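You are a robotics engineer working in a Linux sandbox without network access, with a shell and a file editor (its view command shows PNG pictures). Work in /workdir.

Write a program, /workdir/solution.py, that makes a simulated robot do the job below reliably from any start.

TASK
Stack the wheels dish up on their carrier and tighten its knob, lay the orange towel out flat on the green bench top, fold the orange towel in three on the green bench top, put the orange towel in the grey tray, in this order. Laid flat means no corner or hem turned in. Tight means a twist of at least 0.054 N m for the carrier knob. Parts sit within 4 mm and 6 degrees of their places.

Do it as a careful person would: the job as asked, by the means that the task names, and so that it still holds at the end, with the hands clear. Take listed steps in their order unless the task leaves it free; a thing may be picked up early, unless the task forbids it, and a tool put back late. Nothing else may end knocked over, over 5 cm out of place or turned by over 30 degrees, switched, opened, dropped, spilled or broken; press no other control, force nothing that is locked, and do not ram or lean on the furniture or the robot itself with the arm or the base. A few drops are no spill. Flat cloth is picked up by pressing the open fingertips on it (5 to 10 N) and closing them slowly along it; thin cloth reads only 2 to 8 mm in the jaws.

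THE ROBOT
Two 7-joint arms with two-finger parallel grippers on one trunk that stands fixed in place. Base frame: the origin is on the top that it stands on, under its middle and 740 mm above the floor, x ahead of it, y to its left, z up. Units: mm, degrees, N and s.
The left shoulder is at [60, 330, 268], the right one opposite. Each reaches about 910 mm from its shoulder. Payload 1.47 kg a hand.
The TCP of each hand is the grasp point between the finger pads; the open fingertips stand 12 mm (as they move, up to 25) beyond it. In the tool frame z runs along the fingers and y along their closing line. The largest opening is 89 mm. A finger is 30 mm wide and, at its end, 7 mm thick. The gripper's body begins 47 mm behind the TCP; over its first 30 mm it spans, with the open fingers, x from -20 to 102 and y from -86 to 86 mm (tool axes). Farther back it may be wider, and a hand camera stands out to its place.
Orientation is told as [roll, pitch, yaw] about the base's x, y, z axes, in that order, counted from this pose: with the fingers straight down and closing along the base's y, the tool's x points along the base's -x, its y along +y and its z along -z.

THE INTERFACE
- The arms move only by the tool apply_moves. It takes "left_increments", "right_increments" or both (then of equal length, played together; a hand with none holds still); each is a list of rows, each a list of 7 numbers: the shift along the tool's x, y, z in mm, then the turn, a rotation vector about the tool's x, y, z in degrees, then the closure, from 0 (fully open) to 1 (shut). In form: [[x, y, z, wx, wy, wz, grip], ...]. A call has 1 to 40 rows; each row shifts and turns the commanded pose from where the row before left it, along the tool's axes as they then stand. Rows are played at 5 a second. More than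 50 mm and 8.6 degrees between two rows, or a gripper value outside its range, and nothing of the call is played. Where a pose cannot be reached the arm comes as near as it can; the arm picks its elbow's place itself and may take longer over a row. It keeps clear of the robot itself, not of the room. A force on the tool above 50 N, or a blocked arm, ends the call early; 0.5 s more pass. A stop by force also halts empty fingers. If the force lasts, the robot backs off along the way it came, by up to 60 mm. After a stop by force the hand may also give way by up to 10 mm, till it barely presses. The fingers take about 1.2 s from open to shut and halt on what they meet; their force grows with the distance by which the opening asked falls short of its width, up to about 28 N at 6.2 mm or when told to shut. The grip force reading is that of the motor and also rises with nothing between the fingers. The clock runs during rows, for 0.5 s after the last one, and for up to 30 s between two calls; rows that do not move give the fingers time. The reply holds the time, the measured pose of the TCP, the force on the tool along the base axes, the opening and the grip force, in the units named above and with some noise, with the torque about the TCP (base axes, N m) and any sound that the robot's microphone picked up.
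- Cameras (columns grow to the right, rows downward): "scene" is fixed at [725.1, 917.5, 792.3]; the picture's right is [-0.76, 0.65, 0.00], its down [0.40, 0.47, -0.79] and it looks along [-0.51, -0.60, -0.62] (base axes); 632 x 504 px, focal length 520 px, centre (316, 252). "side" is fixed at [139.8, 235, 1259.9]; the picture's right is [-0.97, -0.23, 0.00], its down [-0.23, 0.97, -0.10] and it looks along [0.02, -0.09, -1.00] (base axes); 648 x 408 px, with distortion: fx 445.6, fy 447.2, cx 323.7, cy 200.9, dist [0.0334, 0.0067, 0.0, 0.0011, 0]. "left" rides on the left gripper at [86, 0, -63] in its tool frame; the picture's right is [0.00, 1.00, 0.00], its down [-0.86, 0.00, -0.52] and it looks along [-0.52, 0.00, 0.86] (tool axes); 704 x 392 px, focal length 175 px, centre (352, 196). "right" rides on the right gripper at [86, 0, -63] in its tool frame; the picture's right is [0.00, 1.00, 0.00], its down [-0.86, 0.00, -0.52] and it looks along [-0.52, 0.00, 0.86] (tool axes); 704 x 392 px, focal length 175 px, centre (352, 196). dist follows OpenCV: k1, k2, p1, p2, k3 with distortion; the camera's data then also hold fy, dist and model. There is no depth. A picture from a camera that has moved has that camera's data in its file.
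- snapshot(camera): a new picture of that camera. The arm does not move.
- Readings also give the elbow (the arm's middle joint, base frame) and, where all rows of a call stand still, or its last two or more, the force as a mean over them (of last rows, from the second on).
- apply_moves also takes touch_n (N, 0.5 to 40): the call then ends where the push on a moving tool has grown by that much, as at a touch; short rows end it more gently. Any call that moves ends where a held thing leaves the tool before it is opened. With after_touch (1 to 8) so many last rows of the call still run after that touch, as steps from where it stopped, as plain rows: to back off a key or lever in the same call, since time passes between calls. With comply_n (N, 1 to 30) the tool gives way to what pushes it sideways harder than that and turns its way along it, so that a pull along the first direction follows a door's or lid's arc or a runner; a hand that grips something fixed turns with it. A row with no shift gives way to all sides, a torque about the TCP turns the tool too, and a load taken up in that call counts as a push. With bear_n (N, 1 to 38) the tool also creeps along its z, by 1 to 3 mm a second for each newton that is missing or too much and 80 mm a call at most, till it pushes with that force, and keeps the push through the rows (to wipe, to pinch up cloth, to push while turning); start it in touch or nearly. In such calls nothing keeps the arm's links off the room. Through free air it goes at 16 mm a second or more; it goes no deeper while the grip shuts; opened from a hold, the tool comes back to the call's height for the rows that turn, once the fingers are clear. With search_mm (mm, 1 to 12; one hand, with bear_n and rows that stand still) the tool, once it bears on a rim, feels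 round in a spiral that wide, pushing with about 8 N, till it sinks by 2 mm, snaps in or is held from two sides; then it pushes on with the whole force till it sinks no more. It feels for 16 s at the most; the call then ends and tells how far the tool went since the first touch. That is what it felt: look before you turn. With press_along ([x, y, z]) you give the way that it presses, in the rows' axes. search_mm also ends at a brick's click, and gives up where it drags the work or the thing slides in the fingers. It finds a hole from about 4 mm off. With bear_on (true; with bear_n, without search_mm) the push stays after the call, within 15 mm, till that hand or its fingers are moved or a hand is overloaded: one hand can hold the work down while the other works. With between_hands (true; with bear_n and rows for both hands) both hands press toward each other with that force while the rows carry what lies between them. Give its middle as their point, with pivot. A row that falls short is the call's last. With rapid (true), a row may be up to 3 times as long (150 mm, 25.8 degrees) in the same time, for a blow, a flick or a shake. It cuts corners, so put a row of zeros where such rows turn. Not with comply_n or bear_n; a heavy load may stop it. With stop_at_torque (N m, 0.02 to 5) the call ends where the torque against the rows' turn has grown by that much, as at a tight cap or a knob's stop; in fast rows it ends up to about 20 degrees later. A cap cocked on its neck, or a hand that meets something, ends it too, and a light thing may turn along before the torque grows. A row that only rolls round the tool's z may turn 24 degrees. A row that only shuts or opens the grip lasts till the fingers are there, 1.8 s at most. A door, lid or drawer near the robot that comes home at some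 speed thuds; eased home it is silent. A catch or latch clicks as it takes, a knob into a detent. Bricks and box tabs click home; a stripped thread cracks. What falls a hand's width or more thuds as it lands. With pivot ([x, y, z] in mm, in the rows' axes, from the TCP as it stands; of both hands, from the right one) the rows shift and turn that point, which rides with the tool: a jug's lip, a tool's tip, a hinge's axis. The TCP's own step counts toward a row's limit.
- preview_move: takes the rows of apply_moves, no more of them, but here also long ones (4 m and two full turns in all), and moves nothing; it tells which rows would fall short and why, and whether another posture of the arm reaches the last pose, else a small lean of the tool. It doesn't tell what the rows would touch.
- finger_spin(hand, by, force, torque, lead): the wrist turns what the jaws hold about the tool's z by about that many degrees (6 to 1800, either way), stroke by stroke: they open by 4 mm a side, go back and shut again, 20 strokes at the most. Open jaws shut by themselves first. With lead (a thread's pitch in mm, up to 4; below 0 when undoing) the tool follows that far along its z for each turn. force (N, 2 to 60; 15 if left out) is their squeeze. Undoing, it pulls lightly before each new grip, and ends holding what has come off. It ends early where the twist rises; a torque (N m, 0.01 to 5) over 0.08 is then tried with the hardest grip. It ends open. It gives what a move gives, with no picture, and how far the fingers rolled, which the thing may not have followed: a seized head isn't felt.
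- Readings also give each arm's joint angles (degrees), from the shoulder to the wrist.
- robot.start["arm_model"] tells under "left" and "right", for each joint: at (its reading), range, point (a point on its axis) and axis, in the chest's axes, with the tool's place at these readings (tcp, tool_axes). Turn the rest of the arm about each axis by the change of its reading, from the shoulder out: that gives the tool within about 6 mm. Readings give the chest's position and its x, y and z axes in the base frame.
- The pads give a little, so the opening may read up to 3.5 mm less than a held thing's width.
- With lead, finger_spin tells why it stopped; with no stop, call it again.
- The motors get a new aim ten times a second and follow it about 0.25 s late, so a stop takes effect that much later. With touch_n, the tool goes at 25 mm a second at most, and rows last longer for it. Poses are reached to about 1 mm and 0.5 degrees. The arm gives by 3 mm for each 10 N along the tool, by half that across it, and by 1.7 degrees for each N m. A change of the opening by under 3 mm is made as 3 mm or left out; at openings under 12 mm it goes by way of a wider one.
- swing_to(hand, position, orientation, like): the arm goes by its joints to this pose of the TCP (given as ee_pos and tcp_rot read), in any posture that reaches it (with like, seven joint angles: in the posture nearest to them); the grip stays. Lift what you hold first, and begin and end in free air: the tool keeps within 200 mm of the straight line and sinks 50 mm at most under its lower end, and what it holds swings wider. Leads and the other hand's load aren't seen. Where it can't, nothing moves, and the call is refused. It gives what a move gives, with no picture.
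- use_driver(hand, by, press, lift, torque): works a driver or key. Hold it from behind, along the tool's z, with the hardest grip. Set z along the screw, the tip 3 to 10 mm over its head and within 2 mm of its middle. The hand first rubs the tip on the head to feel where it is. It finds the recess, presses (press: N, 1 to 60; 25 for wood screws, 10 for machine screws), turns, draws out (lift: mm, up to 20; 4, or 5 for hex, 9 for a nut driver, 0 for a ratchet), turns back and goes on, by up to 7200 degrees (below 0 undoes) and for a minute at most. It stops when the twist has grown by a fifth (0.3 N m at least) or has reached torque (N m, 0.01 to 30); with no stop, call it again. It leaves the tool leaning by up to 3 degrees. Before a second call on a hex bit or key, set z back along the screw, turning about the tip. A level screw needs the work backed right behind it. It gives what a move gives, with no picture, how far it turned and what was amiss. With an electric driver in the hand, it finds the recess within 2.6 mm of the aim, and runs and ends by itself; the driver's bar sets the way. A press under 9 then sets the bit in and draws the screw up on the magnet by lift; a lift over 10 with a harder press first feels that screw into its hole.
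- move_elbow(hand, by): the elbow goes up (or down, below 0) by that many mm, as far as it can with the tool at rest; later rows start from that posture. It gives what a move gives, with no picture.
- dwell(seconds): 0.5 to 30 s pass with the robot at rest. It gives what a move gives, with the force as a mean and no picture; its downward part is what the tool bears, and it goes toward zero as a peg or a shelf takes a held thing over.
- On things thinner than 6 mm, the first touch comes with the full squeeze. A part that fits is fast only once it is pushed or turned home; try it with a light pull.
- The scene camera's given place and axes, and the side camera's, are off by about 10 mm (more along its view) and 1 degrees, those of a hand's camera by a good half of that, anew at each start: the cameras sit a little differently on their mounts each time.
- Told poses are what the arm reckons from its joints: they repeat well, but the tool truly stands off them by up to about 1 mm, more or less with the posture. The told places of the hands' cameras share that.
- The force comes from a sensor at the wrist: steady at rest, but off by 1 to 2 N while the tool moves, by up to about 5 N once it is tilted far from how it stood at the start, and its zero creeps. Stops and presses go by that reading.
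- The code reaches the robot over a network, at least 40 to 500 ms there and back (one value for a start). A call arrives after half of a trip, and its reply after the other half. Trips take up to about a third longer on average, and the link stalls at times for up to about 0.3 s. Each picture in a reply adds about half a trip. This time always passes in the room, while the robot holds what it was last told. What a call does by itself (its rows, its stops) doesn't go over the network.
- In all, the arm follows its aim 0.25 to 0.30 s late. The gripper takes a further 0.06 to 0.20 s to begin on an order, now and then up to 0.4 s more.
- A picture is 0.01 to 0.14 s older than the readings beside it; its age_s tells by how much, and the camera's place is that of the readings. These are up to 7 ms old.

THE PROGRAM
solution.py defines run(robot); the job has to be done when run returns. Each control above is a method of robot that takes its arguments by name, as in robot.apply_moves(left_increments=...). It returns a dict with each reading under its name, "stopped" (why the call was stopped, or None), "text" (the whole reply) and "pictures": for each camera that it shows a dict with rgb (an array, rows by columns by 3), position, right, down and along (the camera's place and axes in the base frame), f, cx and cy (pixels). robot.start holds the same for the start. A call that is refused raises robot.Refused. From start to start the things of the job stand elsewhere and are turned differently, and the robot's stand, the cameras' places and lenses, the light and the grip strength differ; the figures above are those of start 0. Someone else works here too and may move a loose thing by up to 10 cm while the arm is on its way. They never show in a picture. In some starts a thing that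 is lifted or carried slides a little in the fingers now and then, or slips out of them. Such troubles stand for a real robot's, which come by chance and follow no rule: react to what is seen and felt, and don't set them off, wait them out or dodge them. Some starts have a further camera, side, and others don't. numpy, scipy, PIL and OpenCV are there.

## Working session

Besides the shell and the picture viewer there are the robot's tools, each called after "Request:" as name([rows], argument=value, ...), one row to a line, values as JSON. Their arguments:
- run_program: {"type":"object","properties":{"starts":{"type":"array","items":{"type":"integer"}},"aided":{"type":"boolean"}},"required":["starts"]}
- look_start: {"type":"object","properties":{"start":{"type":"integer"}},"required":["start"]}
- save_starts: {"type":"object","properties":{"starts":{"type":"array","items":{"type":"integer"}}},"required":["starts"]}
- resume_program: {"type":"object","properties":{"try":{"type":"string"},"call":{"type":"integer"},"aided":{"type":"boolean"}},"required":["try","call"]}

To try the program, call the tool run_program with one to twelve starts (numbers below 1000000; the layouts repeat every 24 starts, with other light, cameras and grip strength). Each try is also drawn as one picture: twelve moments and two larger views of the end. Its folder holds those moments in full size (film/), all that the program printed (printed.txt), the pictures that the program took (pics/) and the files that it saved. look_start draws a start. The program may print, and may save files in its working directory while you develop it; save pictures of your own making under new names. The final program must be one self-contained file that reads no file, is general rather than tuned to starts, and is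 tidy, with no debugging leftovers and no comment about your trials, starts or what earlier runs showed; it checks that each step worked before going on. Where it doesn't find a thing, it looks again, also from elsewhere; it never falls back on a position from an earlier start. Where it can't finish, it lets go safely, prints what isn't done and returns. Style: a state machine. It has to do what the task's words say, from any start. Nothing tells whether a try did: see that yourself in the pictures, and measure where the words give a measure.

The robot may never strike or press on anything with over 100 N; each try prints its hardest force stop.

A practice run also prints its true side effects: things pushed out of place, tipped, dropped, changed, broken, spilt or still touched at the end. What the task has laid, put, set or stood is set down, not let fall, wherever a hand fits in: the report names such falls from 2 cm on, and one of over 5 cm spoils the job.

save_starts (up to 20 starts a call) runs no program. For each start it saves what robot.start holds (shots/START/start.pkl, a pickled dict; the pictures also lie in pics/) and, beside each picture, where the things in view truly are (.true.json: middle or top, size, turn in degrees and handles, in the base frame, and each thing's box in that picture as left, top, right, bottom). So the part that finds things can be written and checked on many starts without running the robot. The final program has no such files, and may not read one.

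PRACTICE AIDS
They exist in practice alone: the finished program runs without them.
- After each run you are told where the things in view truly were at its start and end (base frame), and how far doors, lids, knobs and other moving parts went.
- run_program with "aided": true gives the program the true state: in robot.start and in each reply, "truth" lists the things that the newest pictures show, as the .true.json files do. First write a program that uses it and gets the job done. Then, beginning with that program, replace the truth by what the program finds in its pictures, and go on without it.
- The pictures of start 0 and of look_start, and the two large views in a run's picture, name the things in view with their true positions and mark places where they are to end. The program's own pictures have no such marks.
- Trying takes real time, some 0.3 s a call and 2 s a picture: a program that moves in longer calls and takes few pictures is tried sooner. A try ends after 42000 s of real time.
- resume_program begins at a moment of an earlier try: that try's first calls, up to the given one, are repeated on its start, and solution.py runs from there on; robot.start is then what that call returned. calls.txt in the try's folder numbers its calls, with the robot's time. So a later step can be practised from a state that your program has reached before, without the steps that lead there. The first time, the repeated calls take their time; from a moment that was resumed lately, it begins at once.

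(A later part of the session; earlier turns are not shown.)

```bash
cd /workdir && cat src/c_cell.py src/z_run.py
```

```text
# ------------------------------------------------------------------------- what is on the bench

HEADINGS = np.arange(-150.0, 151.0, 7.5)  # counted from the direction in which the arm points
MID_BENCH = np.array([340.0, 0.0])
SLOPES_IN_VIEW = (-0.92, 0.26)  # of a hand camera's rays, toward its side
PARKED, ASIDE = 46.0, 70.0  # how far an arm turns outward to wait, and to make way for the other


def upright_over(hand, point, z, roll=0.0):
    return np.array([point[0], point[1], z, azimuth(hand, point) + roll, 0.0, 0.0])


def parked(hand):
    return upright_over(hand, SHOULDER[hand][:2] + 430.0 * compass(PARKED * SIDE[hand]), 240.0)


def aside(hand):
    return upright_over(hand, SHOULDER[hand][:2] + 465.0 * compass(ASIDE * SIDE[hand]), 240.0)


def waiting_angles(turn, first_joint):
    """The joint angles of an arm that waits turned so far outward, with its first joint at this angle."""
    return np.array([first_joint, 0.0, -turn - first_joint, 117.0, 0.0, 63.0, 0.0])


def far_apart(places):
    """The places, without those that lie within a wheel's width of an earlier one."""
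    kept = []
    for place in places:
        kept += [place] * all(length(place - other) > 2 * HUB_RADIUS for other in kept)
    return kept


class Cell:
    """What is known of the things on the bench, and the means to look at them again."""

    def __init__(self, robot):
        self.robot, self.arms, self.hand_eye = robot, Arms(robot), HandEye()
        self.bench = self.carrier = self.knob = self.tray = self.towel = None
        self.wheels, self.strays, self.missed_pinches, self.stacked, self.surveys = [], [], [], 0, 0

    def look(self, hand):
        return View(self.robot.snapshot(camera=hand)["pictures"][hand], self.hand_eye.mount[hand])

    def blocks(self, but=None):
        """The rigid things as obstacles, but for the one at the given place."""
        blocks = [Block(wheel, WHEEL_RADIUS, WHEEL_HEIGHT) for wheel in self.wheels]
        if self.knob is not None:
            blocks.append(Block(self.knob, KNOB_RADIUS, KNOB_HEIGHT))
        if self.carrier is not None:
            blocks += [Block(self.carrier, FOOT_RADIUS, FOOT_HEIGHT),
                       Block(self.carrier, WHEEL_RADIUS, hub_level(self.stacked)),
                       Block(self.carrier, KNOB_RADIUS, STACK_TOP + KNOB_HEIGHT)]
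        if self.tray is not None:
            blocks += tray_walls(self.tray)
        return [block for block in blocks if but is None or length(block.centre - but) > 1.0]

    def gap(self, points):
        """How far the points lie from all that stands on the bench."""
        blocks = self.blocks() + TRUNK + PEDESTALS + ([] if self.tray is None else [tray_outline(self.tray)])
        return np.minimum.reduce([block.gap(points) for block in blocks])

    def clearance(self, points):
        """How far the points lie from the bench's edge and from all that stands on it."""
        return np.minimum(self.gap(points), self.bench.margin(points))

    def floor(self, point):
        return TRAY_FLOOR if self.tray is not None and tray_outline(self.tray).gap(point) < 0.0 else 0.0

    def misses_at(self, point):
        return sum(length(point - miss) < 12.0 for miss in self.missed_pinches)

    def is_waiting(self, hand):
        return min(length(self.arms.aim[hand] - pose) for pose in (parked(hand), aside(hand))) < 10.0

    def go(self, goals, **how):
        """Bring the hands to their goals, by way of their waiting places if they hinder each other."""
        self.unwind(goals)
        try:
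            self.go_straight(goals, **how)
        except NoWay:
            self.park(load=how.get("load", 0.0))
            self.go_straight(goals, **how)

    def go_straight(self, goals, **how):
        """A hand without a goal goes to wait at the side, and goes first if the other comes near its shoulder."""
        idle = {hand: parked(hand) for hand in HANDS if hand not in goals and not self.is_waiting(hand)}
        for hand, goal in goals.items():
            if OTHER[hand] not in goals and length(goal[:2] - SHOULDER[OTHER[hand]][:2]) < 300.0:
                self.arms.travel(idle, self.blocks(), **how)
                self.make_way(hand, goal[None])
                idle = {}
        self.arms.travel({**idle, **goals}, self.blocks(), **how)

    def park(self, **how):
        self.arms.travel({hand: parked(hand) for hand in HANDS if not self.is_waiting(hand)}, self.blocks(), **how)

    def unwind(self, hands):
        """Bring back to its plain posture an arm that has wound up about its upper link."""
        arms = self.arms
        wound = [hand for hand in hands if abs(arms.joints(hand)[2]) > (45.0 if self.is_waiting(hand) else WOUND_UP)]
        if wound and not any(map(arms.holds, HANDS)):
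            self.park()
            for hand in wound:
                print("DEV unwind", hand, round(arms.joints(hand)[2]))
                arms.swing(hand, parked(hand), waiting_angles(PARKED, -PARKED))

    def make_way(self, hand, poses):
        """Turn the housing on the waiting arm's shoulder away if this hand comes close to it at these poses."""
        arms, waiting = self.arms, OTHER[hand]
        margins = np.minimum(Body(hand, poses, arms.width(hand)).gap_to(arms.body(waiting)) - 35.0,
                             length(poses[:, :2] - SHOULDER[waiting][:2]) - 250.0)
        toward = SIDE[waiting] * azimuth(waiting, poses[margins.argmin()])
        first_joint = -90.0 - toward + (95.0 if toward > -30.0 else -95.0)
        if margins.min() < 0.0 and self.is_waiting(waiting) and abs(arms.joints(waiting)[0] - first_joint) > 25.0:
            print("DEV make way", waiting, round(first_joint))
            arms.swing(waiting, aside(waiting), waiting_angles(ASIDE, first_joint))

    def free_hands(self):
        """Set down whatever the hands hold, open them and draw them up clear of the things."""
        arms = self.arms
        arms.rest(1.0)
        lowered = {hand: [raised(arms.aim[hand], min(30.0 - arms.aim[hand][2], 0.0))] for hand in HANDS if arms.holds(hand)}
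        if lowered:
            arms.follow(lowered, step=5.0, touch_n=5.0)
        for hand in HANDS:
            aim = arms.aim[hand]
            arms.move(hand, aim, raised(aim, np.clip(175.0 - aim[2], 0.0, 70.0)),
                      opening=min(arms.width(hand) + 24.0, OPEN), step=20.0)

    def look_down_on(self, points, z, ahead=0.0, hands=HANDS):
        """Get the points into one picture, with their middle about `ahead` of the TCP on the camera's side."""
        middle, options = np.mean(points, axis=0), []
        for hand in hands:
            poses = np.array([upright_over(hand, within_reach(hand, middle + shift, 300.0, 640.0), z, roll)
                              for shift in level_grid((-120, -120), (161, 121), 40.0, 0.0).reshape(-1, 3)[:, :2]
                              for roll in HEADINGS])
            side, present = compass(poses[:, 3]), self.arms.aim[hand]
            slopes = (((points - poses[:, None, :2]) * side[:, None]).sum(-1) - CAMERA[0]) / (z - CAMERA[2])
            score = (np.minimum(Body(hand, poses, self.arms.width(hand)).room(self.blocks()), 20.0)
                     - 80.0 * np.abs(slopes - np.clip(slopes, *SLOPES_IN_VIEW)).max(1)
                     - 0.06 * length(poses[:, :2] + ahead * side - middle)
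                     - 0.02 * np.abs(poses[:, 3] - present[3]) - 0.003 * length(poses[:, :2] - present[:2])
                     - 10.0 * (length(poses[:, :2] - SHOULDER[OTHER[hand]][:2]) < 250.0))
            options.append((score.max(), hand, poses[score.argmax()]))
        _, hand, pose = max(options, key=lambda option: option[0])
        self.go({hand: pose})
        return self.look(hand)

    def survey(self):
        """Look over the whole bench, each time from other places."""
        ahead, roll = [(365.0, 0.0), (330.0, 90.0), (430.0, -45.0)][self.surveys % 3]
        self.surveys += 1
        pictures = []
        for middle in (165.0, -165.0):
            self.go({hand: np.array([ahead, middle + 285.0 * SIDE[hand], 320.0, roll * SIDE[hand], 0.0, 0.0])
                     for hand in HANDS}, opening=OPEN)
            pictures += [(hand, self.look(hand).picture) for hand in HANDS]
        self.take_stock(pictures)
        for hand in reversed(HANDS):
            if self.wheels and not self.hand_eye.is_known(hand):
                self.calibrate(hand)
                self.take_stock(pictures)

    def take_stock(self, pictures):
        views = [View(picture, self.hand_eye.mount[hand]) for hand, picture in pictures]
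        bench = Bench(views)
        if self.bench is None or bench.area > 0.97 * self.bench.area:
            self.bench = bench

        def best_first(finder):
            found = [(fit, view) for view in views for fit in finder(view, self.bench)]
            found.sort(key=lambda pair: length(pair[0].centre - pair[1].position[:2]) - 400.0 * pair[0].share)
            return [fit for fit, _ in found]

        self.carrier = next((fit.centre for fit in best_first(find_carriers)), None)
        self.knob = next((fit.centre for fit in best_first(find_knobs)), None)
        self.towel = next((fit.centre for fit in best_first(find_towels)), None)
        self.tray = next(iter(best_first(find_trays)), self.tray)
        self.wheels = far_apart(fit.centre for fit in best_first(self.loose_hubs))
        self.strays = far_apart(place for view in views for place, _ in self.stray_patches(view))

    def loose_hubs(self, view, bench):
        """Fits of the wheels that lie level on the bench."""
        fits = find_hubs(view, bench)
        if self.carrier is None:
            return fits
        top = view.on_plane(view.project(at_height(self.carrier, hub_level(self.stacked))), HUB_HEIGHT)
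        return [fit for fit in fits if length(fit.centre - top) > 35.0 and length(fit.centre - self.carrier) > FOOT_RADIUS + 18.0]

    def stray_patches(self, view):
        """(place, pixels) of the yellow patches that belong neither to a level wheel nor to the top of the stack."""
        hubs = [(wheel, HUB_HEIGHT) for wheel in self.wheels]
        hubs += [(self.carrier, hub_level(self.stacked))] * (self.stacked > 0 and self.carrier is not None)
        patches = [(view.on_plane(patch.mean(0), STRAY_LEVEL), patch) for patch in blobs(view.hub_mask(), 12)
                   if all(length(view.on_plane(patch.mean(0), z) - hub) > HUB_RADIUS for hub, z in hubs)]
        return [(place, patch) for place, patch in patches if self.bench.margin(place) > 0.0 and view.is_above(place)]

    def look_round(self, hand, place):
        """Views of the place from several sides."""
        over = within_reach(hand, np.maximum(place, (290.0, -np.inf)), 330.0, 620.0)
        for z, roll in ((250.0, 0.0), (165.0, 110.0), (165.0, 0.0), (165.0, -110.0)):
            self.go({hand: upright_over(hand, over, z, roll)})
            yield self.look(hand)

    def calibrate(self, hand):
        """Learn how the hand's camera sits from the wheels, and from the carrier's foot if they are too far off."""
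        for view in self.look_round(hand, min(self.wheels, key=lambda wheel: length(wheel - (380.0, 130.0 * SIDE[hand])))):
            self.hand_eye.learn(hand, view, self.loose_hubs(view, self.bench))
        if self.carrier is not None and not self.hand_eye.is_known(hand):
            for view in self.look_round(hand, self.carrier):
                self.hand_eye.learn(hand, view, find_carriers(view, self.bench)[:1], FOOT_HEIGHT / 2)

    def see_stray(self, near):
        """The middle and the axes of a wheel that does not lie level on the bench, or None if there is none."""
        sightings = []
        for view in self.look_round("left" if near[1] > 0.0 else "right", near):
            patches = [patch for place, patch in self.stray_patches(view) if length(place - near) < 2 * WHEEL_RADIUS]
            patches = [patch for patch in patches if len(patch) > max(60, len(patches[0]) / 3)]  # not its image in the rod
            sightings += [(view, np.concatenate(patches))] if patches else []
        if len(sightings) < 2:
            return None
        misfit, middle, axes = fit_stray(sightings, near)
        print("DEV stray", len(sightings), round(misfit, 2), middle.round(1), axes[:, 2].round(2))
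        return (middle, axes) if misfit < 2.0 and length(middle[:2] - self.carrier) > 12.0 else None

    def see_wheel(self, hand, near):
        """Where the wheel that was last seen at `near` lies now, and by how many quarter turns it has toppled."""
        view = self.look(hand)
        self.hand_eye.learn(hand, view, self.loose_hubs(view, self.bench))
        view = View(view.picture, self.hand_eye.mount[hand])
        self.wheels = [wheel for wheel in self.wheels if length(wheel - near) > 1.0]
        fresh = [fit.centre for fit in self.loose_hubs(view, self.bench) if length(fit.centre - near) < 150.0
                 and all(length(fit.centre - wheel) > WHEEL_RADIUS for wheel in self.wheels)]
        if not fresh:
            raise Setback("the wheel is not where it was")
        self.wheels.append(min(fresh, key=lambda place: length(place - near)))
        return self.wheels[-1], wheel_topple(view, self.wheels[-1])

    def see_knob(self, hand, near):
        view = self.look(hand)
        self.knob = min((fit.centre for fit in find_knobs(view, self.bench)),
                        key=lambda place: length(place - near), default=None)
        if self.knob is None:
            raise Setback("the knob is not where it was")
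        quarters = knob_topple(view, self.knob)
        if quarters == 2:
            self.knob = fit_knob(view, self.knob, -KNOB_NECK).centre
        return self.knob, quarters

    def forget(self, place):
        """Take the loose part at this place off the plan of the bench."""
        self.wheels = [wheel for wheel in self.wheels if length(wheel - place) > 1.0]
        if self.knob is not None and length(self.knob - place) < 1.0:
            self.knob = None

    def look_at_tray(self):
        """Look down on the tray and note where it stands now; returns the view."""
        if self.tray is None:
            raise Setback("the tray is not in view")
        view = self.look_down_on(oblong_corners(Oblong(*self.tray[:2], TRAY_LENGTH, TRAY_WIDTH), -40.0), 260.0)
        fits = find_trays(view, self.bench)
        if not fits:
            raise Setback("the tray is not where it was")
        self.tray = fits[0]
        return view

    def notice_moves(self, view):
        """Follow the tray and the carrier where the view shows them well away from where they stood."""
        for fit in find_trays(view, self.bench):
            if self.tray is None or (view.is_above(fit.centre)
                                     and 42.0 - 30.0 * fit.share < length(fit.centre - self.tray.centre) < 130.0):
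                print("DEV tray moved", self.tray, fit)
                self.tray = fit
        places = [fit.centre for fit in find_carriers(view, self.bench) if view.is_above(fit.centre)]
        nearest = min(places, key=lambda place: length(place - self.carrier), default=self.carrier)
        if 15.0 < length(nearest - self.carrier) < 130.0:
            print("DEV carrier moved", self.carrier, nearest)
            self.carrier = nearest

    def see_carrier(self, view):
        """Note where the carrier stands now; tell whether it is in the view."""
        fits = [fit_foot(view, self.carrier)]
        if not is_foot(view, fits[0], 0.45):
            fits = find_carriers(view, self.bench)
        if fits:
            self.carrier = min(fits, key=lambda fit: length(fit.centre - self.carrier)).centre
        return bool(fits)


# ----------------------------------------------------------------------------- state machine

TIME_LIMIT = 4500.0  # s; then the robot gives up
MOST_VISITS = {State.FREE_HANDS: 20, State.RETRIEVE_WHEEL: 10, State.SET_ASIDE: 14, State.TURN_OVER: 14,
               State.TAKE_OFF_WHEEL: 6, State.TIGHTEN_KNOB: 6, State.LIFT_TOWEL: 36, State.LAY_TOWEL: 60,
               State.SMOOTH_TOWEL: 60, State.SCOOP_TOWEL: 80, State.CHECK_TOWEL: 200}
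TAKING_HOLD = (State.LIFT_TOWEL, State.SMOOTH_TOWEL, State.FOLD_TOWEL, State.SCOOP_TOWEL)


class Job:
    def __init__(self, robot):
        self.robot, self.cell = robot, Cell(robot)
        self.carrier, self.towel = CarrierWork(self.cell), TowelWork(self.cell)
        self.handlers = {
            State.SURVEY: self.survey,
            State.CHECK_CARRIER: self.carrier.check_carrier,
            State.RETRIEVE_WHEEL: self.carrier.retrieve_wheel,
            State.PICK_PART: self.carrier.pick_part,
            State.TURN_OVER: self.carrier.turn_over,
            State.SET_ASIDE: self.carrier.set_aside,
            State.BRING_OVER_ROD: self.carrier.bring_over_rod,
            State.THREAD_WHEEL: self.carrier.thread_wheel,
            State.TAKE_OFF_WHEEL: self.carrier.take_off_wheel,
            State.START_KNOB: self.carrier.start_knob,
            State.TIGHTEN_KNOB: self.carrier.tighten_knob,
            State.CHECK_TOWEL: self.towel.check_towel,
            State.LIFT_TOWEL: self.towel.lift_towel,
            State.REGAIN_TOWEL: self.towel.regain_towel,
            State.LAY_TOWEL: self.towel.lay_towel,
            State.SMOOTH_TOWEL: self.towel.smooth_towel,
            State.FOLD_TOWEL: self.towel.fold_towel,
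            State.SCOOP_TOWEL: self.towel.scoop_towel,
            State.STOW_TOWEL: self.towel.stow_towel,
            State.CHECK_TRAY: self.towel.check_tray,
            State.FREE_HANDS: self.free_hands,
        }

    def survey(self):
        self.cell.survey()
        if self.cell.carrier is None:
            raise Setback("the carrier is not in view")
        return State.CHECK_TOWEL if self.carrier.knob_is_tight else State.CHECK_CARRIER

    def free_hands(self):
        self.cell.free_hands()
        return State.SURVEY

    def step(self, state):
        """Run one state and return the next."""
        try:
            return self.handlers[state]()
        except (Setback, self.robot.Refused) as trouble:
            print(f"{state.name}: {trouble}")
            return self.recovery(state, trouble)

    def recovery(self, state, trouble):
        """The state that follows a setback."""
        if state is State.BRING_OVER_ROD and self.carrier.holds_part():
            return State.SET_ASIDE
        if state in (State.LIFT_TOWEL, State.LAY_TOWEL) and self.towel.may_lay_again():
            return State.REGAIN_TOWEL
        if state in (State.SCOOP_TOWEL, State.STOW_TOWEL) and self.towel.may_stow_again():
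            return State.STOW_TOWEL
        if state in TAKING_HOLD and isinstance(trouble, NoWay):
            return State.CHECK_TOWEL
        return State.FREE_HANDS

    def undone(self):
        steps = {"stack the wheels": self.cell.stacked == WHEEL_COUNT, "tighten the knob": self.carrier.knob_is_tight,
                 "lay the towel out flat": self.towel.was_flat, "fold the towel in three": self.towel.is_pleated,
                 "put the towel in the tray": self.towel.is_stowed}
        return [step for step, done in steps.items() if not done]

    def run(self):
        state, visits = State.SURVEY, Counter()
        while (state is not State.DONE and visits[state] < MOST_VISITS.get(state, 40)
               and (self.cell.arms.reading["clock"] < TIME_LIMIT or any(map(self.cell.arms.holds, HANDS)))):
            visits[state] += 1
            print("DEV", state.name, self.robot.n, self.cell.arms.reading["clock"], self.cell.stacked, self.cell.carrier)
            if state is State.CHECK_TOWEL and visits[state] == 1: print("DEV mounts", {h: m.round(3).tolist() for h, m in self.cell.hand_eye.mount.items()})
            state = self.step(state)
        try:
            self.cell.free_hands()
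            self.cell.park()
        except (Setback, self.robot.Refused) as trouble:
            print(f"The arms are not parked: {trouble}")
        print("Not done: " + ", ".join(self.undone()) if self.undone() else "The job is done.")


def run(robot):
    Job(robot).run()
```

```bash
cd /workdir && cat src/d_wheels.py
```

```text
# ------------------------------------------------------------------------- the wheels and knob

class State(Enum):
    SURVEY = auto()
    CHECK_CARRIER = auto()
    RETRIEVE_WHEEL = auto()
    PICK_PART = auto()
    TURN_OVER = auto()
    SET_ASIDE = auto()
    BRING_OVER_ROD = auto()
    THREAD_WHEEL = auto()
    TAKE_OFF_WHEEL = auto()
    START_KNOB = auto()
    TIGHTEN_KNOB = auto()
    CHECK_TOWEL = auto()
    LIFT_TOWEL = auto()
    REGAIN_TOWEL = auto()
    LAY_TOWEL = auto()
    SMOOTH_TOWEL = auto()
    FOLD_TOWEL = auto()
    SCOOP_TOWEL = auto()
    STOW_TOWEL = auto()
    CHECK_TRAY = auto()
    FREE_HANDS = auto()
    DONE = auto()


# A kind of part: its size, where its middle lies in the jaws, and how wide they open round it.
Part = namedtuple("Part", "name radius height offset opening mask")
WHEEL = Part("wheel", WHEEL_RADIUS, WHEEL_HEIGHT, (-1.0, 0.0, 18.5), OPEN, View.hub_mask)
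KNOB = Part("knob", KNOB_RADIUS, KNOB_HEIGHT, (0.0, 0.0, 20.0), 62.0, View.knob_mask)
Grasp = namedtuple("Grasp", "part hand tilt")

ROD_CLEARING_TILT = 22.0  # lets the rod pass the palm while the lower two wheels go down
ANY_TILT = (0.0, 11.0, -12.0, ROD_CLEARING_TILT, -25.0, 32.0)
BORE_LEVEL = ROD_TOP - 22.0  # of a wheel's underside, when the rod has passed its hollow back and meets the dish
KNOB_TORQUE = 0.08
KNOB_GRIP_LEVEL = STACK_TOP + 32.0  # keeps the fingertips off the top wheel
THREAD_TURNS = 6.3
TURNING_TILTS = np.linspace(-52.0, 33.0, 5)

# A loose part that is not upright: by how many quarter turns, and the bearing of its axis if that is known.
Toppled = namedtuple("Toppled", "part place quarters axis", defaults=(None,))


def grasp_offset(grasp):
    """Where the part's middle lies in the tool frame; a steep grasp keeps the fingertips off the bench."""
    part, slant = grasp.part, math.radians(abs(grasp.tilt))
    deepest = (part.height / 2 - 2.5 - 15.0 * math.sin(slant)) / math.cos(slant)
    return part.offset[:2] + (max(part.offset[2], tip_length(2 * part.radius) - deepest),)


def grasp_pose(grasp, place, bottom, heading):
    """The pose(s) that hold the part level over the place, with its underside at the given height."""
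    middle = at_height(place, bottom + grasp.part.height / 2)
    return pose_holding(middle, grasp_offset(grasp), heading, compass(heading) * grasp.tilt)


def quarter_turn(part, place, heading, is_lying):
    """The poses that tip a part a quarter turn about the closing line, held by the corners of the fingertips."""
    flat, slant = part.height / 2, math.radians(-TURNING_TILTS[0])
    before, after = (part.radius, flat) if is_lying else (flat, part.radius)
    to_corner = min((before - 2.5 - 3.5 * math.cos(slant)) / math.sin(slant), 15.0)
    offset = (to_corner - 15.0, 0.0, tip_length(2 * part.radius) - 3.5)
    heights = (before, *[part.radius + 12.0] * 3, after + 6.0)
    return np.stack([pose_holding(at_height(place, z), offset, heading, compass(heading) * tilt)
                     for z, tilt in zip(heights, TURNING_TILTS)])


def attempt_key(grasp, place):
    return (grasp, *np.round(place / 40.0))


class CarrierWork:
    """The states that stack the wheels and screw the knob down."""

    def __init__(self, cell):
        self.cell, self.arms = cell, cell.arms
        self.grasp = self.picked_at = self.toppled = None
        self.attempts = Counter()  # of each grasp at each place, since the last part went on
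        self.knob_is_tight = False

    # Planning.

    def best_heading(self, grasp, place, bottoms):
        """(room, heading) for holding the part over the place at each of the heights."""
        headings = azimuth(grasp.hand, place) + HEADINGS
        present = self.arms.aim[grasp.hand][3]
        headings[np.abs(headings - present).argmin()] = np.clip(present, headings[0], headings[-1])
        poses = np.stack([grasp_pose(grasp, place, bottom, headings) for bottom in bottoms])
        blocks = self.cell.blocks(but=place)
        room = Body(grasp.hand, poses, grasp.part.opening).room(blocks).min(0)
        score = np.minimum(room, 24.0) - 0.02 * np.abs(headings - present)
        if self.cell.towel is not None:
            heap = Block(self.cell.towel, 140.0, 60.0)
            score += 0.1 * np.minimum(heap.distance(point_on(poses[0], CAMERA)) - 30.0, 0.0)
        return room[score.argmax()], headings[score.argmax()]

    def pick_heading(self, grasp, place):
        return self.best_heading(grasp, place, (0.0, 50.0))

    def seat(self):
        return FOOT_HEIGHT + self.cell.stacked * WHEEL_HEIGHT

    def rod_heading(self, grasp):
        return self.best_heading(grasp, self.cell.carrier, (self.seat(), ROD_TOP + 20.0))

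    def plan_turn(self, toppled):
        """(room, hand, heading) for turning a part over where it lies; the wrist swings best across the arm."""
        options = []
        for hand in HANDS:
            headings = azimuth(hand, toppled.place) + HEADINGS
            poses = np.concatenate([quarter_turn(toppled.part, toppled.place, headings, is_lying) for is_lying in (False, True)])
            room = Body(hand, poses, toppled.part.opening).room(self.cell.blocks(but=toppled.place)).min(0)
            room -= np.maximum(60.0 - np.abs(HEADINGS), 0.0)
            if toppled.axis is not None:
                room -= np.maximum(np.abs(wrap(headings - toppled.axis, 180.0)) - 15.0, 0.0)
            if self.cell.towel is not None:
                room = np.minimum(room, length(point_on(poses[-1], CAMERA)[:, :2] - self.cell.towel) - 120.0)
            score = np.minimum(room, 6.0) - 0.1 * np.abs(np.abs(HEADINGS) - 105.0)
            score -= 0.02 * abs(length(toppled.place - SHOULDER[hand][:2]) - 450.0)
            options.append((score.max(), room[score.argmax()], hand, headings[score.argmax()]))
        return max(options)[1:]

    def tilts_for_rod(self):
        if self.cell.stacked == WHEEL_COUNT:
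            return (0.0,)
        return (ROD_CLEARING_TILT,) if self.cell.stacked < 2 else ANY_TILT[:-1]

    def choose_spot(self):
        """A free spot where the held part can be set down, and taken up again for the rod."""
        cell, part = self.cell, self.grasp.part
        onward = max((Grasp(part, hand, tilt) for hand in HANDS for tilt in self.tilts_for_rod()),
                     key=lambda grasp: self.rod_heading(grasp)[0])
        spots = level_grid((130.0, -260.0), (471.0, 521.0), 20.0, 0.0).reshape(-1, 3)[:, :2]
        free = cell.clearance(spots)
        if cell.towel is not None:
            free = np.minimum(free, length(spots - cell.towel) - 140.0)
        reach = np.maximum(*[np.abs(length(spots - SHOULDER[grasp.hand][:2]) - 450.0) for grasp in (self.grasp, onward)])
        merit = np.minimum(free, 85.0) - 0.03 * length(spots - MID_BENCH) - 0.5 * np.maximum(reach - 190.0, 0.0)

        def room(spot):
            turning = self.plan_turn(self.toppled._replace(place=spot, axis=None))[0] + 5.0 if self.toppled else math.inf
            return min(self.pick_heading(self.grasp, spot)[0], self.pick_heading(onward, spot)[0], turning, 10.0)

        return max(spots[np.argsort(-merit)[:15]], key=room)

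    def choose_grasp(self):
        """(grasp, place, whether the part can go to the rod in that grasp)."""
        part, places = (KNOB, [self.cell.knob]) if self.cell.stacked == WHEEL_COUNT else (WHEEL, self.cell.wheels)
        grasps = [Grasp(part, hand, tilt) for hand in HANDS for tilt in ANY_TILT]
        at_rod = {grasp: self.rod_heading(grasp)[0] for grasp in grasps if grasp.tilt in self.tilts_for_rod()}
        enough = min(max(at_rod.values()) - 1.0, 6.0)
        options = []
        for grasp in grasps:
            for place in places:
                room = self.pick_heading(grasp, place)[0]
                direct = at_rod.get(grasp, -math.inf) >= enough and room >= 4.0
                score = (100.0 * direct + min(room, at_rod[grasp] if direct else room, 20.0) - 0.1 * abs(grasp.tilt)
                         - 0.01 * length(place - self.cell.carrier) - 0.005 * length(place - self.arms.aim[grasp.hand][:2])
                         - 60.0 * max(self.attempts[attempt_key(grasp, place)] - 1, 0))
                options += [(score, grasp, place, direct)] * int(room > -12.0)
        if not options:
            raise Setback(f"the {part.name} is out of reach")
        return max(options, key=lambda option: option[0])[1:]

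    def stray_grasps(self, middle, axes):
        """(merit, grasp, pose) for the best heading of each grasp, turned to the attitude of a stray wheel."""
        blocks = self.cell.blocks() + [Block(middle[:2], 500.0, -4.0)]
        for hand, tilt, turn in product(HANDS, ANY_TILT, (axes, axes * (1, -1, -1))):
            grasp, ahead = Grasp(WHEEL, hand, tilt), azimuth(hand, middle)
            poses = np.array([pose_of(middle + turn @ pose[:3], turn @ axes_of(pose))
                              for pose in grasp_pose(grasp, (0.0, 0.0), -WHEEL_HEIGHT / 2, np.arange(0.0, 360.0, 10.0))])
            poses[:, 3] = ahead + wrap(poses[:, 3] - ahead)
            room = Body(hand, np.stack([poses, backed_off(poses, 45.0)]), OPEN).room(blocks).min(0)
            lean = length(poses[:, 4:])
            merit = (np.minimum(room, 10.0) + 4.0 * np.minimum(room, 0.0) - 0.3 * lean - 3.0 * np.maximum(lean - 62.0, 0.0)
                     - 0.1 * np.abs(poses[:, 4:] @ compass(ahead)) - 15.0 * self.attempts[attempt_key(grasp, middle[:2])])
            yield merit.max(), grasp, poses[merit.argmax()]

    # Sensing.

    def holds_part(self):
        grasp = self.grasp
        least = grasp and (grasp.part.height if self.toppled else 2 * grasp.part.radius)
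        return (bool(grasp) and self.arms.holds(grasp.hand)
                and least - 5.0 < self.arms.width(grasp.hand) < 2 * grasp.part.radius + 5.0)

    def place_in_jaws(self, view):
        """The pixel in the middle of the held part's coloured face."""
        face = point_on(self.arms.pose(self.grasp.hand), np.add(grasp_offset(self.grasp), (0, 0, -10)))
        return patch_middle(self.grasp.part.mask(view), view.project(face))

    def underside(self):
        return point_on(self.arms.pose(self.grasp.hand), grasp_offset(self.grasp))[2] - self.grasp.part.height / 2

    def lower_to(self, bottom, step, force):
        hand = self.grasp.hand
        drop = self.underside() - bottom + self.arms.aim[hand][2] - self.arms.pose(hand)[2]
        return self.arms.move(hand, raised(self.arms.aim[hand], -drop), step=step, touch_n=force)

    def find_rod(self, level):
        """Dab the part down at places round the aim until it sinks past this level, with the rod in its bore."""
        hand, tip_level = self.grasp.hand, level
        over = raised(self.arms.aim[hand], max(level + 5.0 - self.underside(), 1.0))
        near, far = compass(np.arange(0.0, 720.0, 144.0)), compass(np.arange(30.0, 360.0, 45.0))
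        for offset in [(0.0, 0.0), *(1.3 * near), *(2.4 * far), (0.0, 0.0)]:
            self.arms.move(hand, shifted(over, offset))
            touched = self.lower_to(level - 9.0, 1.5, 5.0)
            print("DEV dab", self.underside().round(1))
            if not self.holds_part() or self.grasp.part is KNOB and not touched:
                return False
            if self.underside() < tip_level - 2.5:
                return True
            tip_level = np.clip(self.underside(), tip_level, level + 2.0)
        return False

    def let_go(self, rise):
        hand, opening = self.grasp.hand, min(2 * self.grasp.part.radius + 22.0, OPEN)
        self.arms.move(hand, self.arms.aim[hand], raised(self.arms.aim[hand], rise), opening=opening, step=25.0)

    # States.

    def check_carrier(self):
        cell = self.cell
        view = cell.look_down_on([cell.carrier], 205.0, hands=[self.grasp.hand] if self.grasp else HANDS)
        if not cell.see_carrier(view):
            raise Setback("the carrier is not where it was")
        if cell.stacked == WHEEL_COUNT and knob_sits_on(view, cell.carrier):
            return State.CHECK_TOWEL if self.knob_is_tight else State.TIGHTEN_KNOB
        cell.stacked, self.knob_is_tight = count_stack(view, cell.carrier), False
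        if cell.stacked + len(cell.wheels) < WHEEL_COUNT and cell.strays:
            return State.RETRIEVE_WHEEL
        if cell.stacked < WHEEL_COUNT and not cell.wheels:
            raise Setback("no loose wheel is in view")
        if cell.stacked == WHEEL_COUNT and cell.knob is None:
            raise Setback("the knob is not in view")
        return State.PICK_PART

    def retrieve_wheel(self):
        """Take up a wheel that has fallen on its edge or onto something, so as to set it down level."""
        cell, arms = self.cell, self.arms
        stray = cell.see_stray(cell.strays.pop(0))
        if stray is None:
            return State.CHECK_CARRIER
        merit, self.grasp, pose = max(self.stray_grasps(*stray), key=lambda option: option[0])
        print("DEV retrieve", round(merit), self.grasp[1:], pose.round())
        if merit < -80.0:
            raise Setback("the fallen wheel is out of reach")
        hand, self.toppled = self.grasp.hand, None
        self.attempts[attempt_key(self.grasp, stray[0][:2])] += 1
        cell.go({hand: raised(backed_off(pose, 45.0), 60.0)}, opening=OPEN)
        arms.settle(hand, backed_off(pose, 45.0))
        arms.move(hand, backed_off(arms.aim[hand], -45.0), step=5.0, touch_n=4.0)
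        arms.grip(hand, 0.0)
        arms.move(hand, raised(backed_off(arms.aim[hand], 10.0), 15.0), raised(backed_off(pose, 20.0), 110.0), step=12.0)
        return State.SET_ASIDE

    def pick_part(self):
        cell, arms = self.cell, self.arms
        grasp, place, direct = self.choose_grasp()
        part, hand = grasp.part, grasp.hand
        heading = self.pick_heading(grasp, place)[1]
        self.attempts[attempt_key(grasp, place)] += 1
        cell.go({hand: grasp_pose(grasp, place, 42.0, heading)}, opening=part.opening)
        seen, quarters = (cell.see_wheel if part is WHEEL else cell.see_knob)(hand, place)
        if length(seen - place) > 9.0:
            return State.PICK_PART
        axis = self.toppled.axis if self.toppled and quarters == 1 else None
        self.toppled = Toppled(part, seen, quarters, axis) if quarters else None
        if self.toppled and (part is WHEEL or grasp.tilt == 0.0) and self.plan_turn(self.toppled)[0] > 0.0:
            return State.TURN_OVER
        self.grasp, pose = grasp, grasp_pose(grasp, seen, 0.0, heading)
        arms.settle(hand, raised(pose, 24.0))
        if arms.move(hand, raised(arms.aim[hand], -24.0), step=5.0, touch_n=4.0):
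            arms.move(hand, raised(pose, 42.0))
            return State.PICK_PART
        arms.grip(hand, 0.0)
        if not self.holds_part():
            self.let_go(42.0)
            return State.PICK_PART
        self.picked_at = self.place_in_jaws(cell.look(hand))
        cell.forget(seen)
        arms.move(hand, raised(pose, 50.0), step=20.0)
        return State.BRING_OVER_ROD if direct and not self.toppled else State.SET_ASIDE

    def turn_over(self):
        """Tip a toppled part on by quarter turns, setting it down between the open jaws after each."""
        arms, (part, place, quarters, _) = self.arms, self.toppled
        _, hand, heading = self.plan_turn(self.toppled)
        self.grasp, self.toppled = Grasp(part, hand, 0.0), None
        turns = [quarter_turn(part, place, heading, is_lying) for is_lying in (False, True)[-quarters:]]
        print("DEV turn", hand, round(heading - azimuth(hand, place)), quarters, place.round())
        self.cell.go({hand: raised(turns[0][0], 45.0)}, opening=part.opening)
        self.attempts.clear()
        for poses in turns:
            arms.settle(hand, raised(poses[0], 30.0 if poses is turns[0] else 8.0))
            arms.move(hand, raised(arms.aim[hand], poses[0][2] - arms.pose(hand)[2]), step=4.0, touch_n=4.0)
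            arms.grip(hand, 0.0)
            print("DEV turn width", arms.width(hand))
            if not self.holds_part():
                self.toppled = Toppled(part, place, 1, heading + 90.0)
                break
            if arms.move(hand, raised(poses[0], 12.0), *poses[1:], step=10.0, turn=6.0):
                break
            arms.move(hand, raised(poses[-1], -9.0), step=1.5, touch_n=3.0)
            arms.move(hand, arms.aim[hand], raised(poses[2], -6.0), opening=2 * part.radius + 14.0)
        arms.move(hand, arms.aim[hand], raised(arms.aim[hand], 50.0), opening=part.opening, step=25.0)
        return State.CHECK_CARRIER

    def set_aside(self):
        """Set the part down, to take it up anew."""
        if not self.holds_part():
            raise Setback(f"the {self.grasp.part.name} slipped out")
        cell, grasp, spot = self.cell, self.grasp, self.choose_spot()
        cell.go({grasp.hand: grasp_pose(grasp, spot, 45.0, self.pick_heading(grasp, spot)[1])}, load=grasp.part.radius)
        self.lower_to(12.0, 5.0, 6.0)
        self.lower_to(-8.0, 2.0, 3.0)
        self.let_go(60.0)
        if grasp.part is WHEEL:
            cell.wheels.append(spot)
        else:
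            cell.knob = spot
        self.toppled = None
        return State.CHECK_CARRIER

    def bring_over_rod(self):
        if not self.holds_part():
            raise Setback(f"the {self.grasp.part.name} slipped out")
        cell, grasp = self.cell, self.grasp
        expected, heading = cell.carrier, self.rod_heading(grasp)[1]
        cell.go({grasp.hand: grasp_pose(grasp, expected, ROD_TOP + 24.0, heading)}, load=grasp.part.radius)
        view = cell.look(grasp.hand)
        slid = length(self.place_in_jaws(view) - self.picked_at)
        print("DEV slid", slid, self.picked_at)
        if slid > 3.0 + 0.5 * len(self.attempts) ** 1.5 or not cell.see_carrier(view):
            return State.SET_ASIDE
        if length(cell.carrier - expected) > 9.0:
            return State.BRING_OVER_ROD
        self.arms.settle(grasp.hand, grasp_pose(grasp, cell.carrier, ROD_TOP + 5.0, heading))
        return State.THREAD_WHEEL if grasp.part is WHEEL else State.START_KNOB

    def thread_wheel(self):
        """Lower the wheel down the rod, and push only with the rod in its bore. It is let go a hair above
        its seat, since a tyre that is pressed on the stack may spring askew."""
        cell, arms, hand, seat = self.cell, self.arms, self.grasp.hand, self.seat()
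        over_rod = arms.aim[hand][2] + 19.0
        is_on = not self.lower_to(BORE_LEVEL - 9.0, 3.0, 4.0) or self.holds_part() and self.find_rod(BORE_LEVEL)
        for force in (10.0, 14.0, 18.0, 22.0):
            if is_on and self.holds_part() and self.underside() > seat + 8.0:
                self.lower_to(seat + 5.0, 5.0, force)
        if is_on and self.holds_part() and self.lower_to(seat + 2.5, 1.5, 4.0):
            arms.move(hand, raised(arms.aim[hand], 2.0))
        if not self.holds_part():
            self.let_go(over_rod - arms.aim[hand][2])
            raise Setback("the wheel slipped out")
        print("DEV seat", round(self.underside() - seat, 1))
        if not is_on or self.underside() > seat + 12.0:
            arms.move(hand, raised(arms.aim[hand], over_rod - arms.aim[hand][2]), step=10.0)
            return State.SET_ASIDE
        self.let_go(over_rod - arms.aim[hand][2])
        self.attempts.clear()
        view = cell.look(hand)
        if cell.see_carrier(view) and hangs_askew(view, cell.carrier, cell.stacked + 1):
            return State.TAKE_OFF_WHEEL
        return State.CHECK_CARRIER

    def take_off_wheel(self):
        """Draw the wheel that hangs askew off the rod again."""
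        arms, hand = self.arms, self.grasp.hand
        over_rod = arms.aim[hand]
        arms.grip(hand, WHEEL.opening)
        self.lower_to(self.seat() + 6.0, 5.0, 4.0)
        arms.grip(hand, 0.0)
        arms.move(hand, over_rod, step=5.0)
        return State.SET_ASIDE

    def start_knob(self):
        """Set the knob on the rod and run it most of the way down, in long strokes of the wrist."""
        arms, hand = self.arms, self.grasp.hand
        last, first = self.stroke_range(hand, arms.aim[hand])
        self.roll_to(first, arms.aim[hand][2])
        if not self.find_rod(ROD_TOP):
            arms.move(hand, raised(arms.aim[hand], 32.0))
            return State.SET_ASIDE
        to_turn = 360.0 * (THREAD_TURNS - 0.5)
        while True:
            stroke = min(first - last, to_turn)
            to_turn -= stroke
            stopped = self.roll_to(first - stroke, arms.aim[hand][2] - THREAD_PITCH * stroke / 360.0,
                                   stop_at_torque=2.0 * KNOB_TORQUE)
            arms.grip(hand, 2 * KNOB_RADIUS + 15.0)
            if stopped or min(stroke, to_turn) < 45.0:
                return State.TIGHTEN_KNOB
            self.roll_to(first, max(arms.aim[hand][2], KNOB_GRIP_LEVEL))
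            arms.grip(hand, 0.0)
            if not self.holds_part():
                self.let_go(40.0)
                raise Setback("the knob came off the rod")

    def tighten_knob(self):
        cell, arms = self.cell, self.arms
        self.grasp = self.grasp if self.grasp and self.grasp.part is KNOB else max(
            (Grasp(KNOB, hand, 0.0) for hand in HANDS), key=lambda grasp: self.rod_heading(grasp)[0])
        hand = self.grasp.hand
        if length(arms.aim[hand][:2] - cell.carrier) > 4.0 or self.underside() > ROD_TOP + 10.0:
            over = grasp_pose(self.grasp, cell.carrier, ROD_TOP + 30.0, self.rod_heading(self.grasp)[1])
            cell.go({hand: over}, opening=KNOB.opening)
            arms.settle(hand, over)
            self.lower_to(STACK_TOP + 3.0, 5.0, 4.0)
        self.roll_to(np.mean(self.stroke_range(hand, arms.aim[hand])), KNOB_GRIP_LEVEL)
        reply = cell.robot.finger_spin(hand=hand, by=900, force=15, torque=KNOB_TORQUE, lead=THREAD_PITCH)
        arms.take_over(reply, hand)
        self.knob_is_tight = "twist" in (reply["stopped"] or "")
        self.let_go(40.0)
        return State.CHECK_CARRIER

    def stroke_range(self, hand, pose):
        """The least and greatest heading to which the upright hand can roll freely at this pose."""
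        turns = np.arange(-360.0, 361.0, 6.0)
        poses = np.tile(pose, (len(turns), 1))
        poses[:, 3] += turns
        room = Body(hand, poses, 2 * KNOB_RADIUS + 15.0).room(self.cell.blocks(but=self.cell.carrier))
        barred = turns[room < min(room[len(turns) // 2] - 10.0, 8.0)]
        return pose[3] + barred[barred < 0].max() + 6.0, pose[3] + barred[barred > 0].min() - 6.0

    def roll_to(self, heading, z, **options):
        pose = self.arms.aim[self.grasp.hand].copy()
        pose[2:4] = z, heading
        return self.arms.move(self.grasp.hand, pose, turn=23.0, rapid=True, **options)
```

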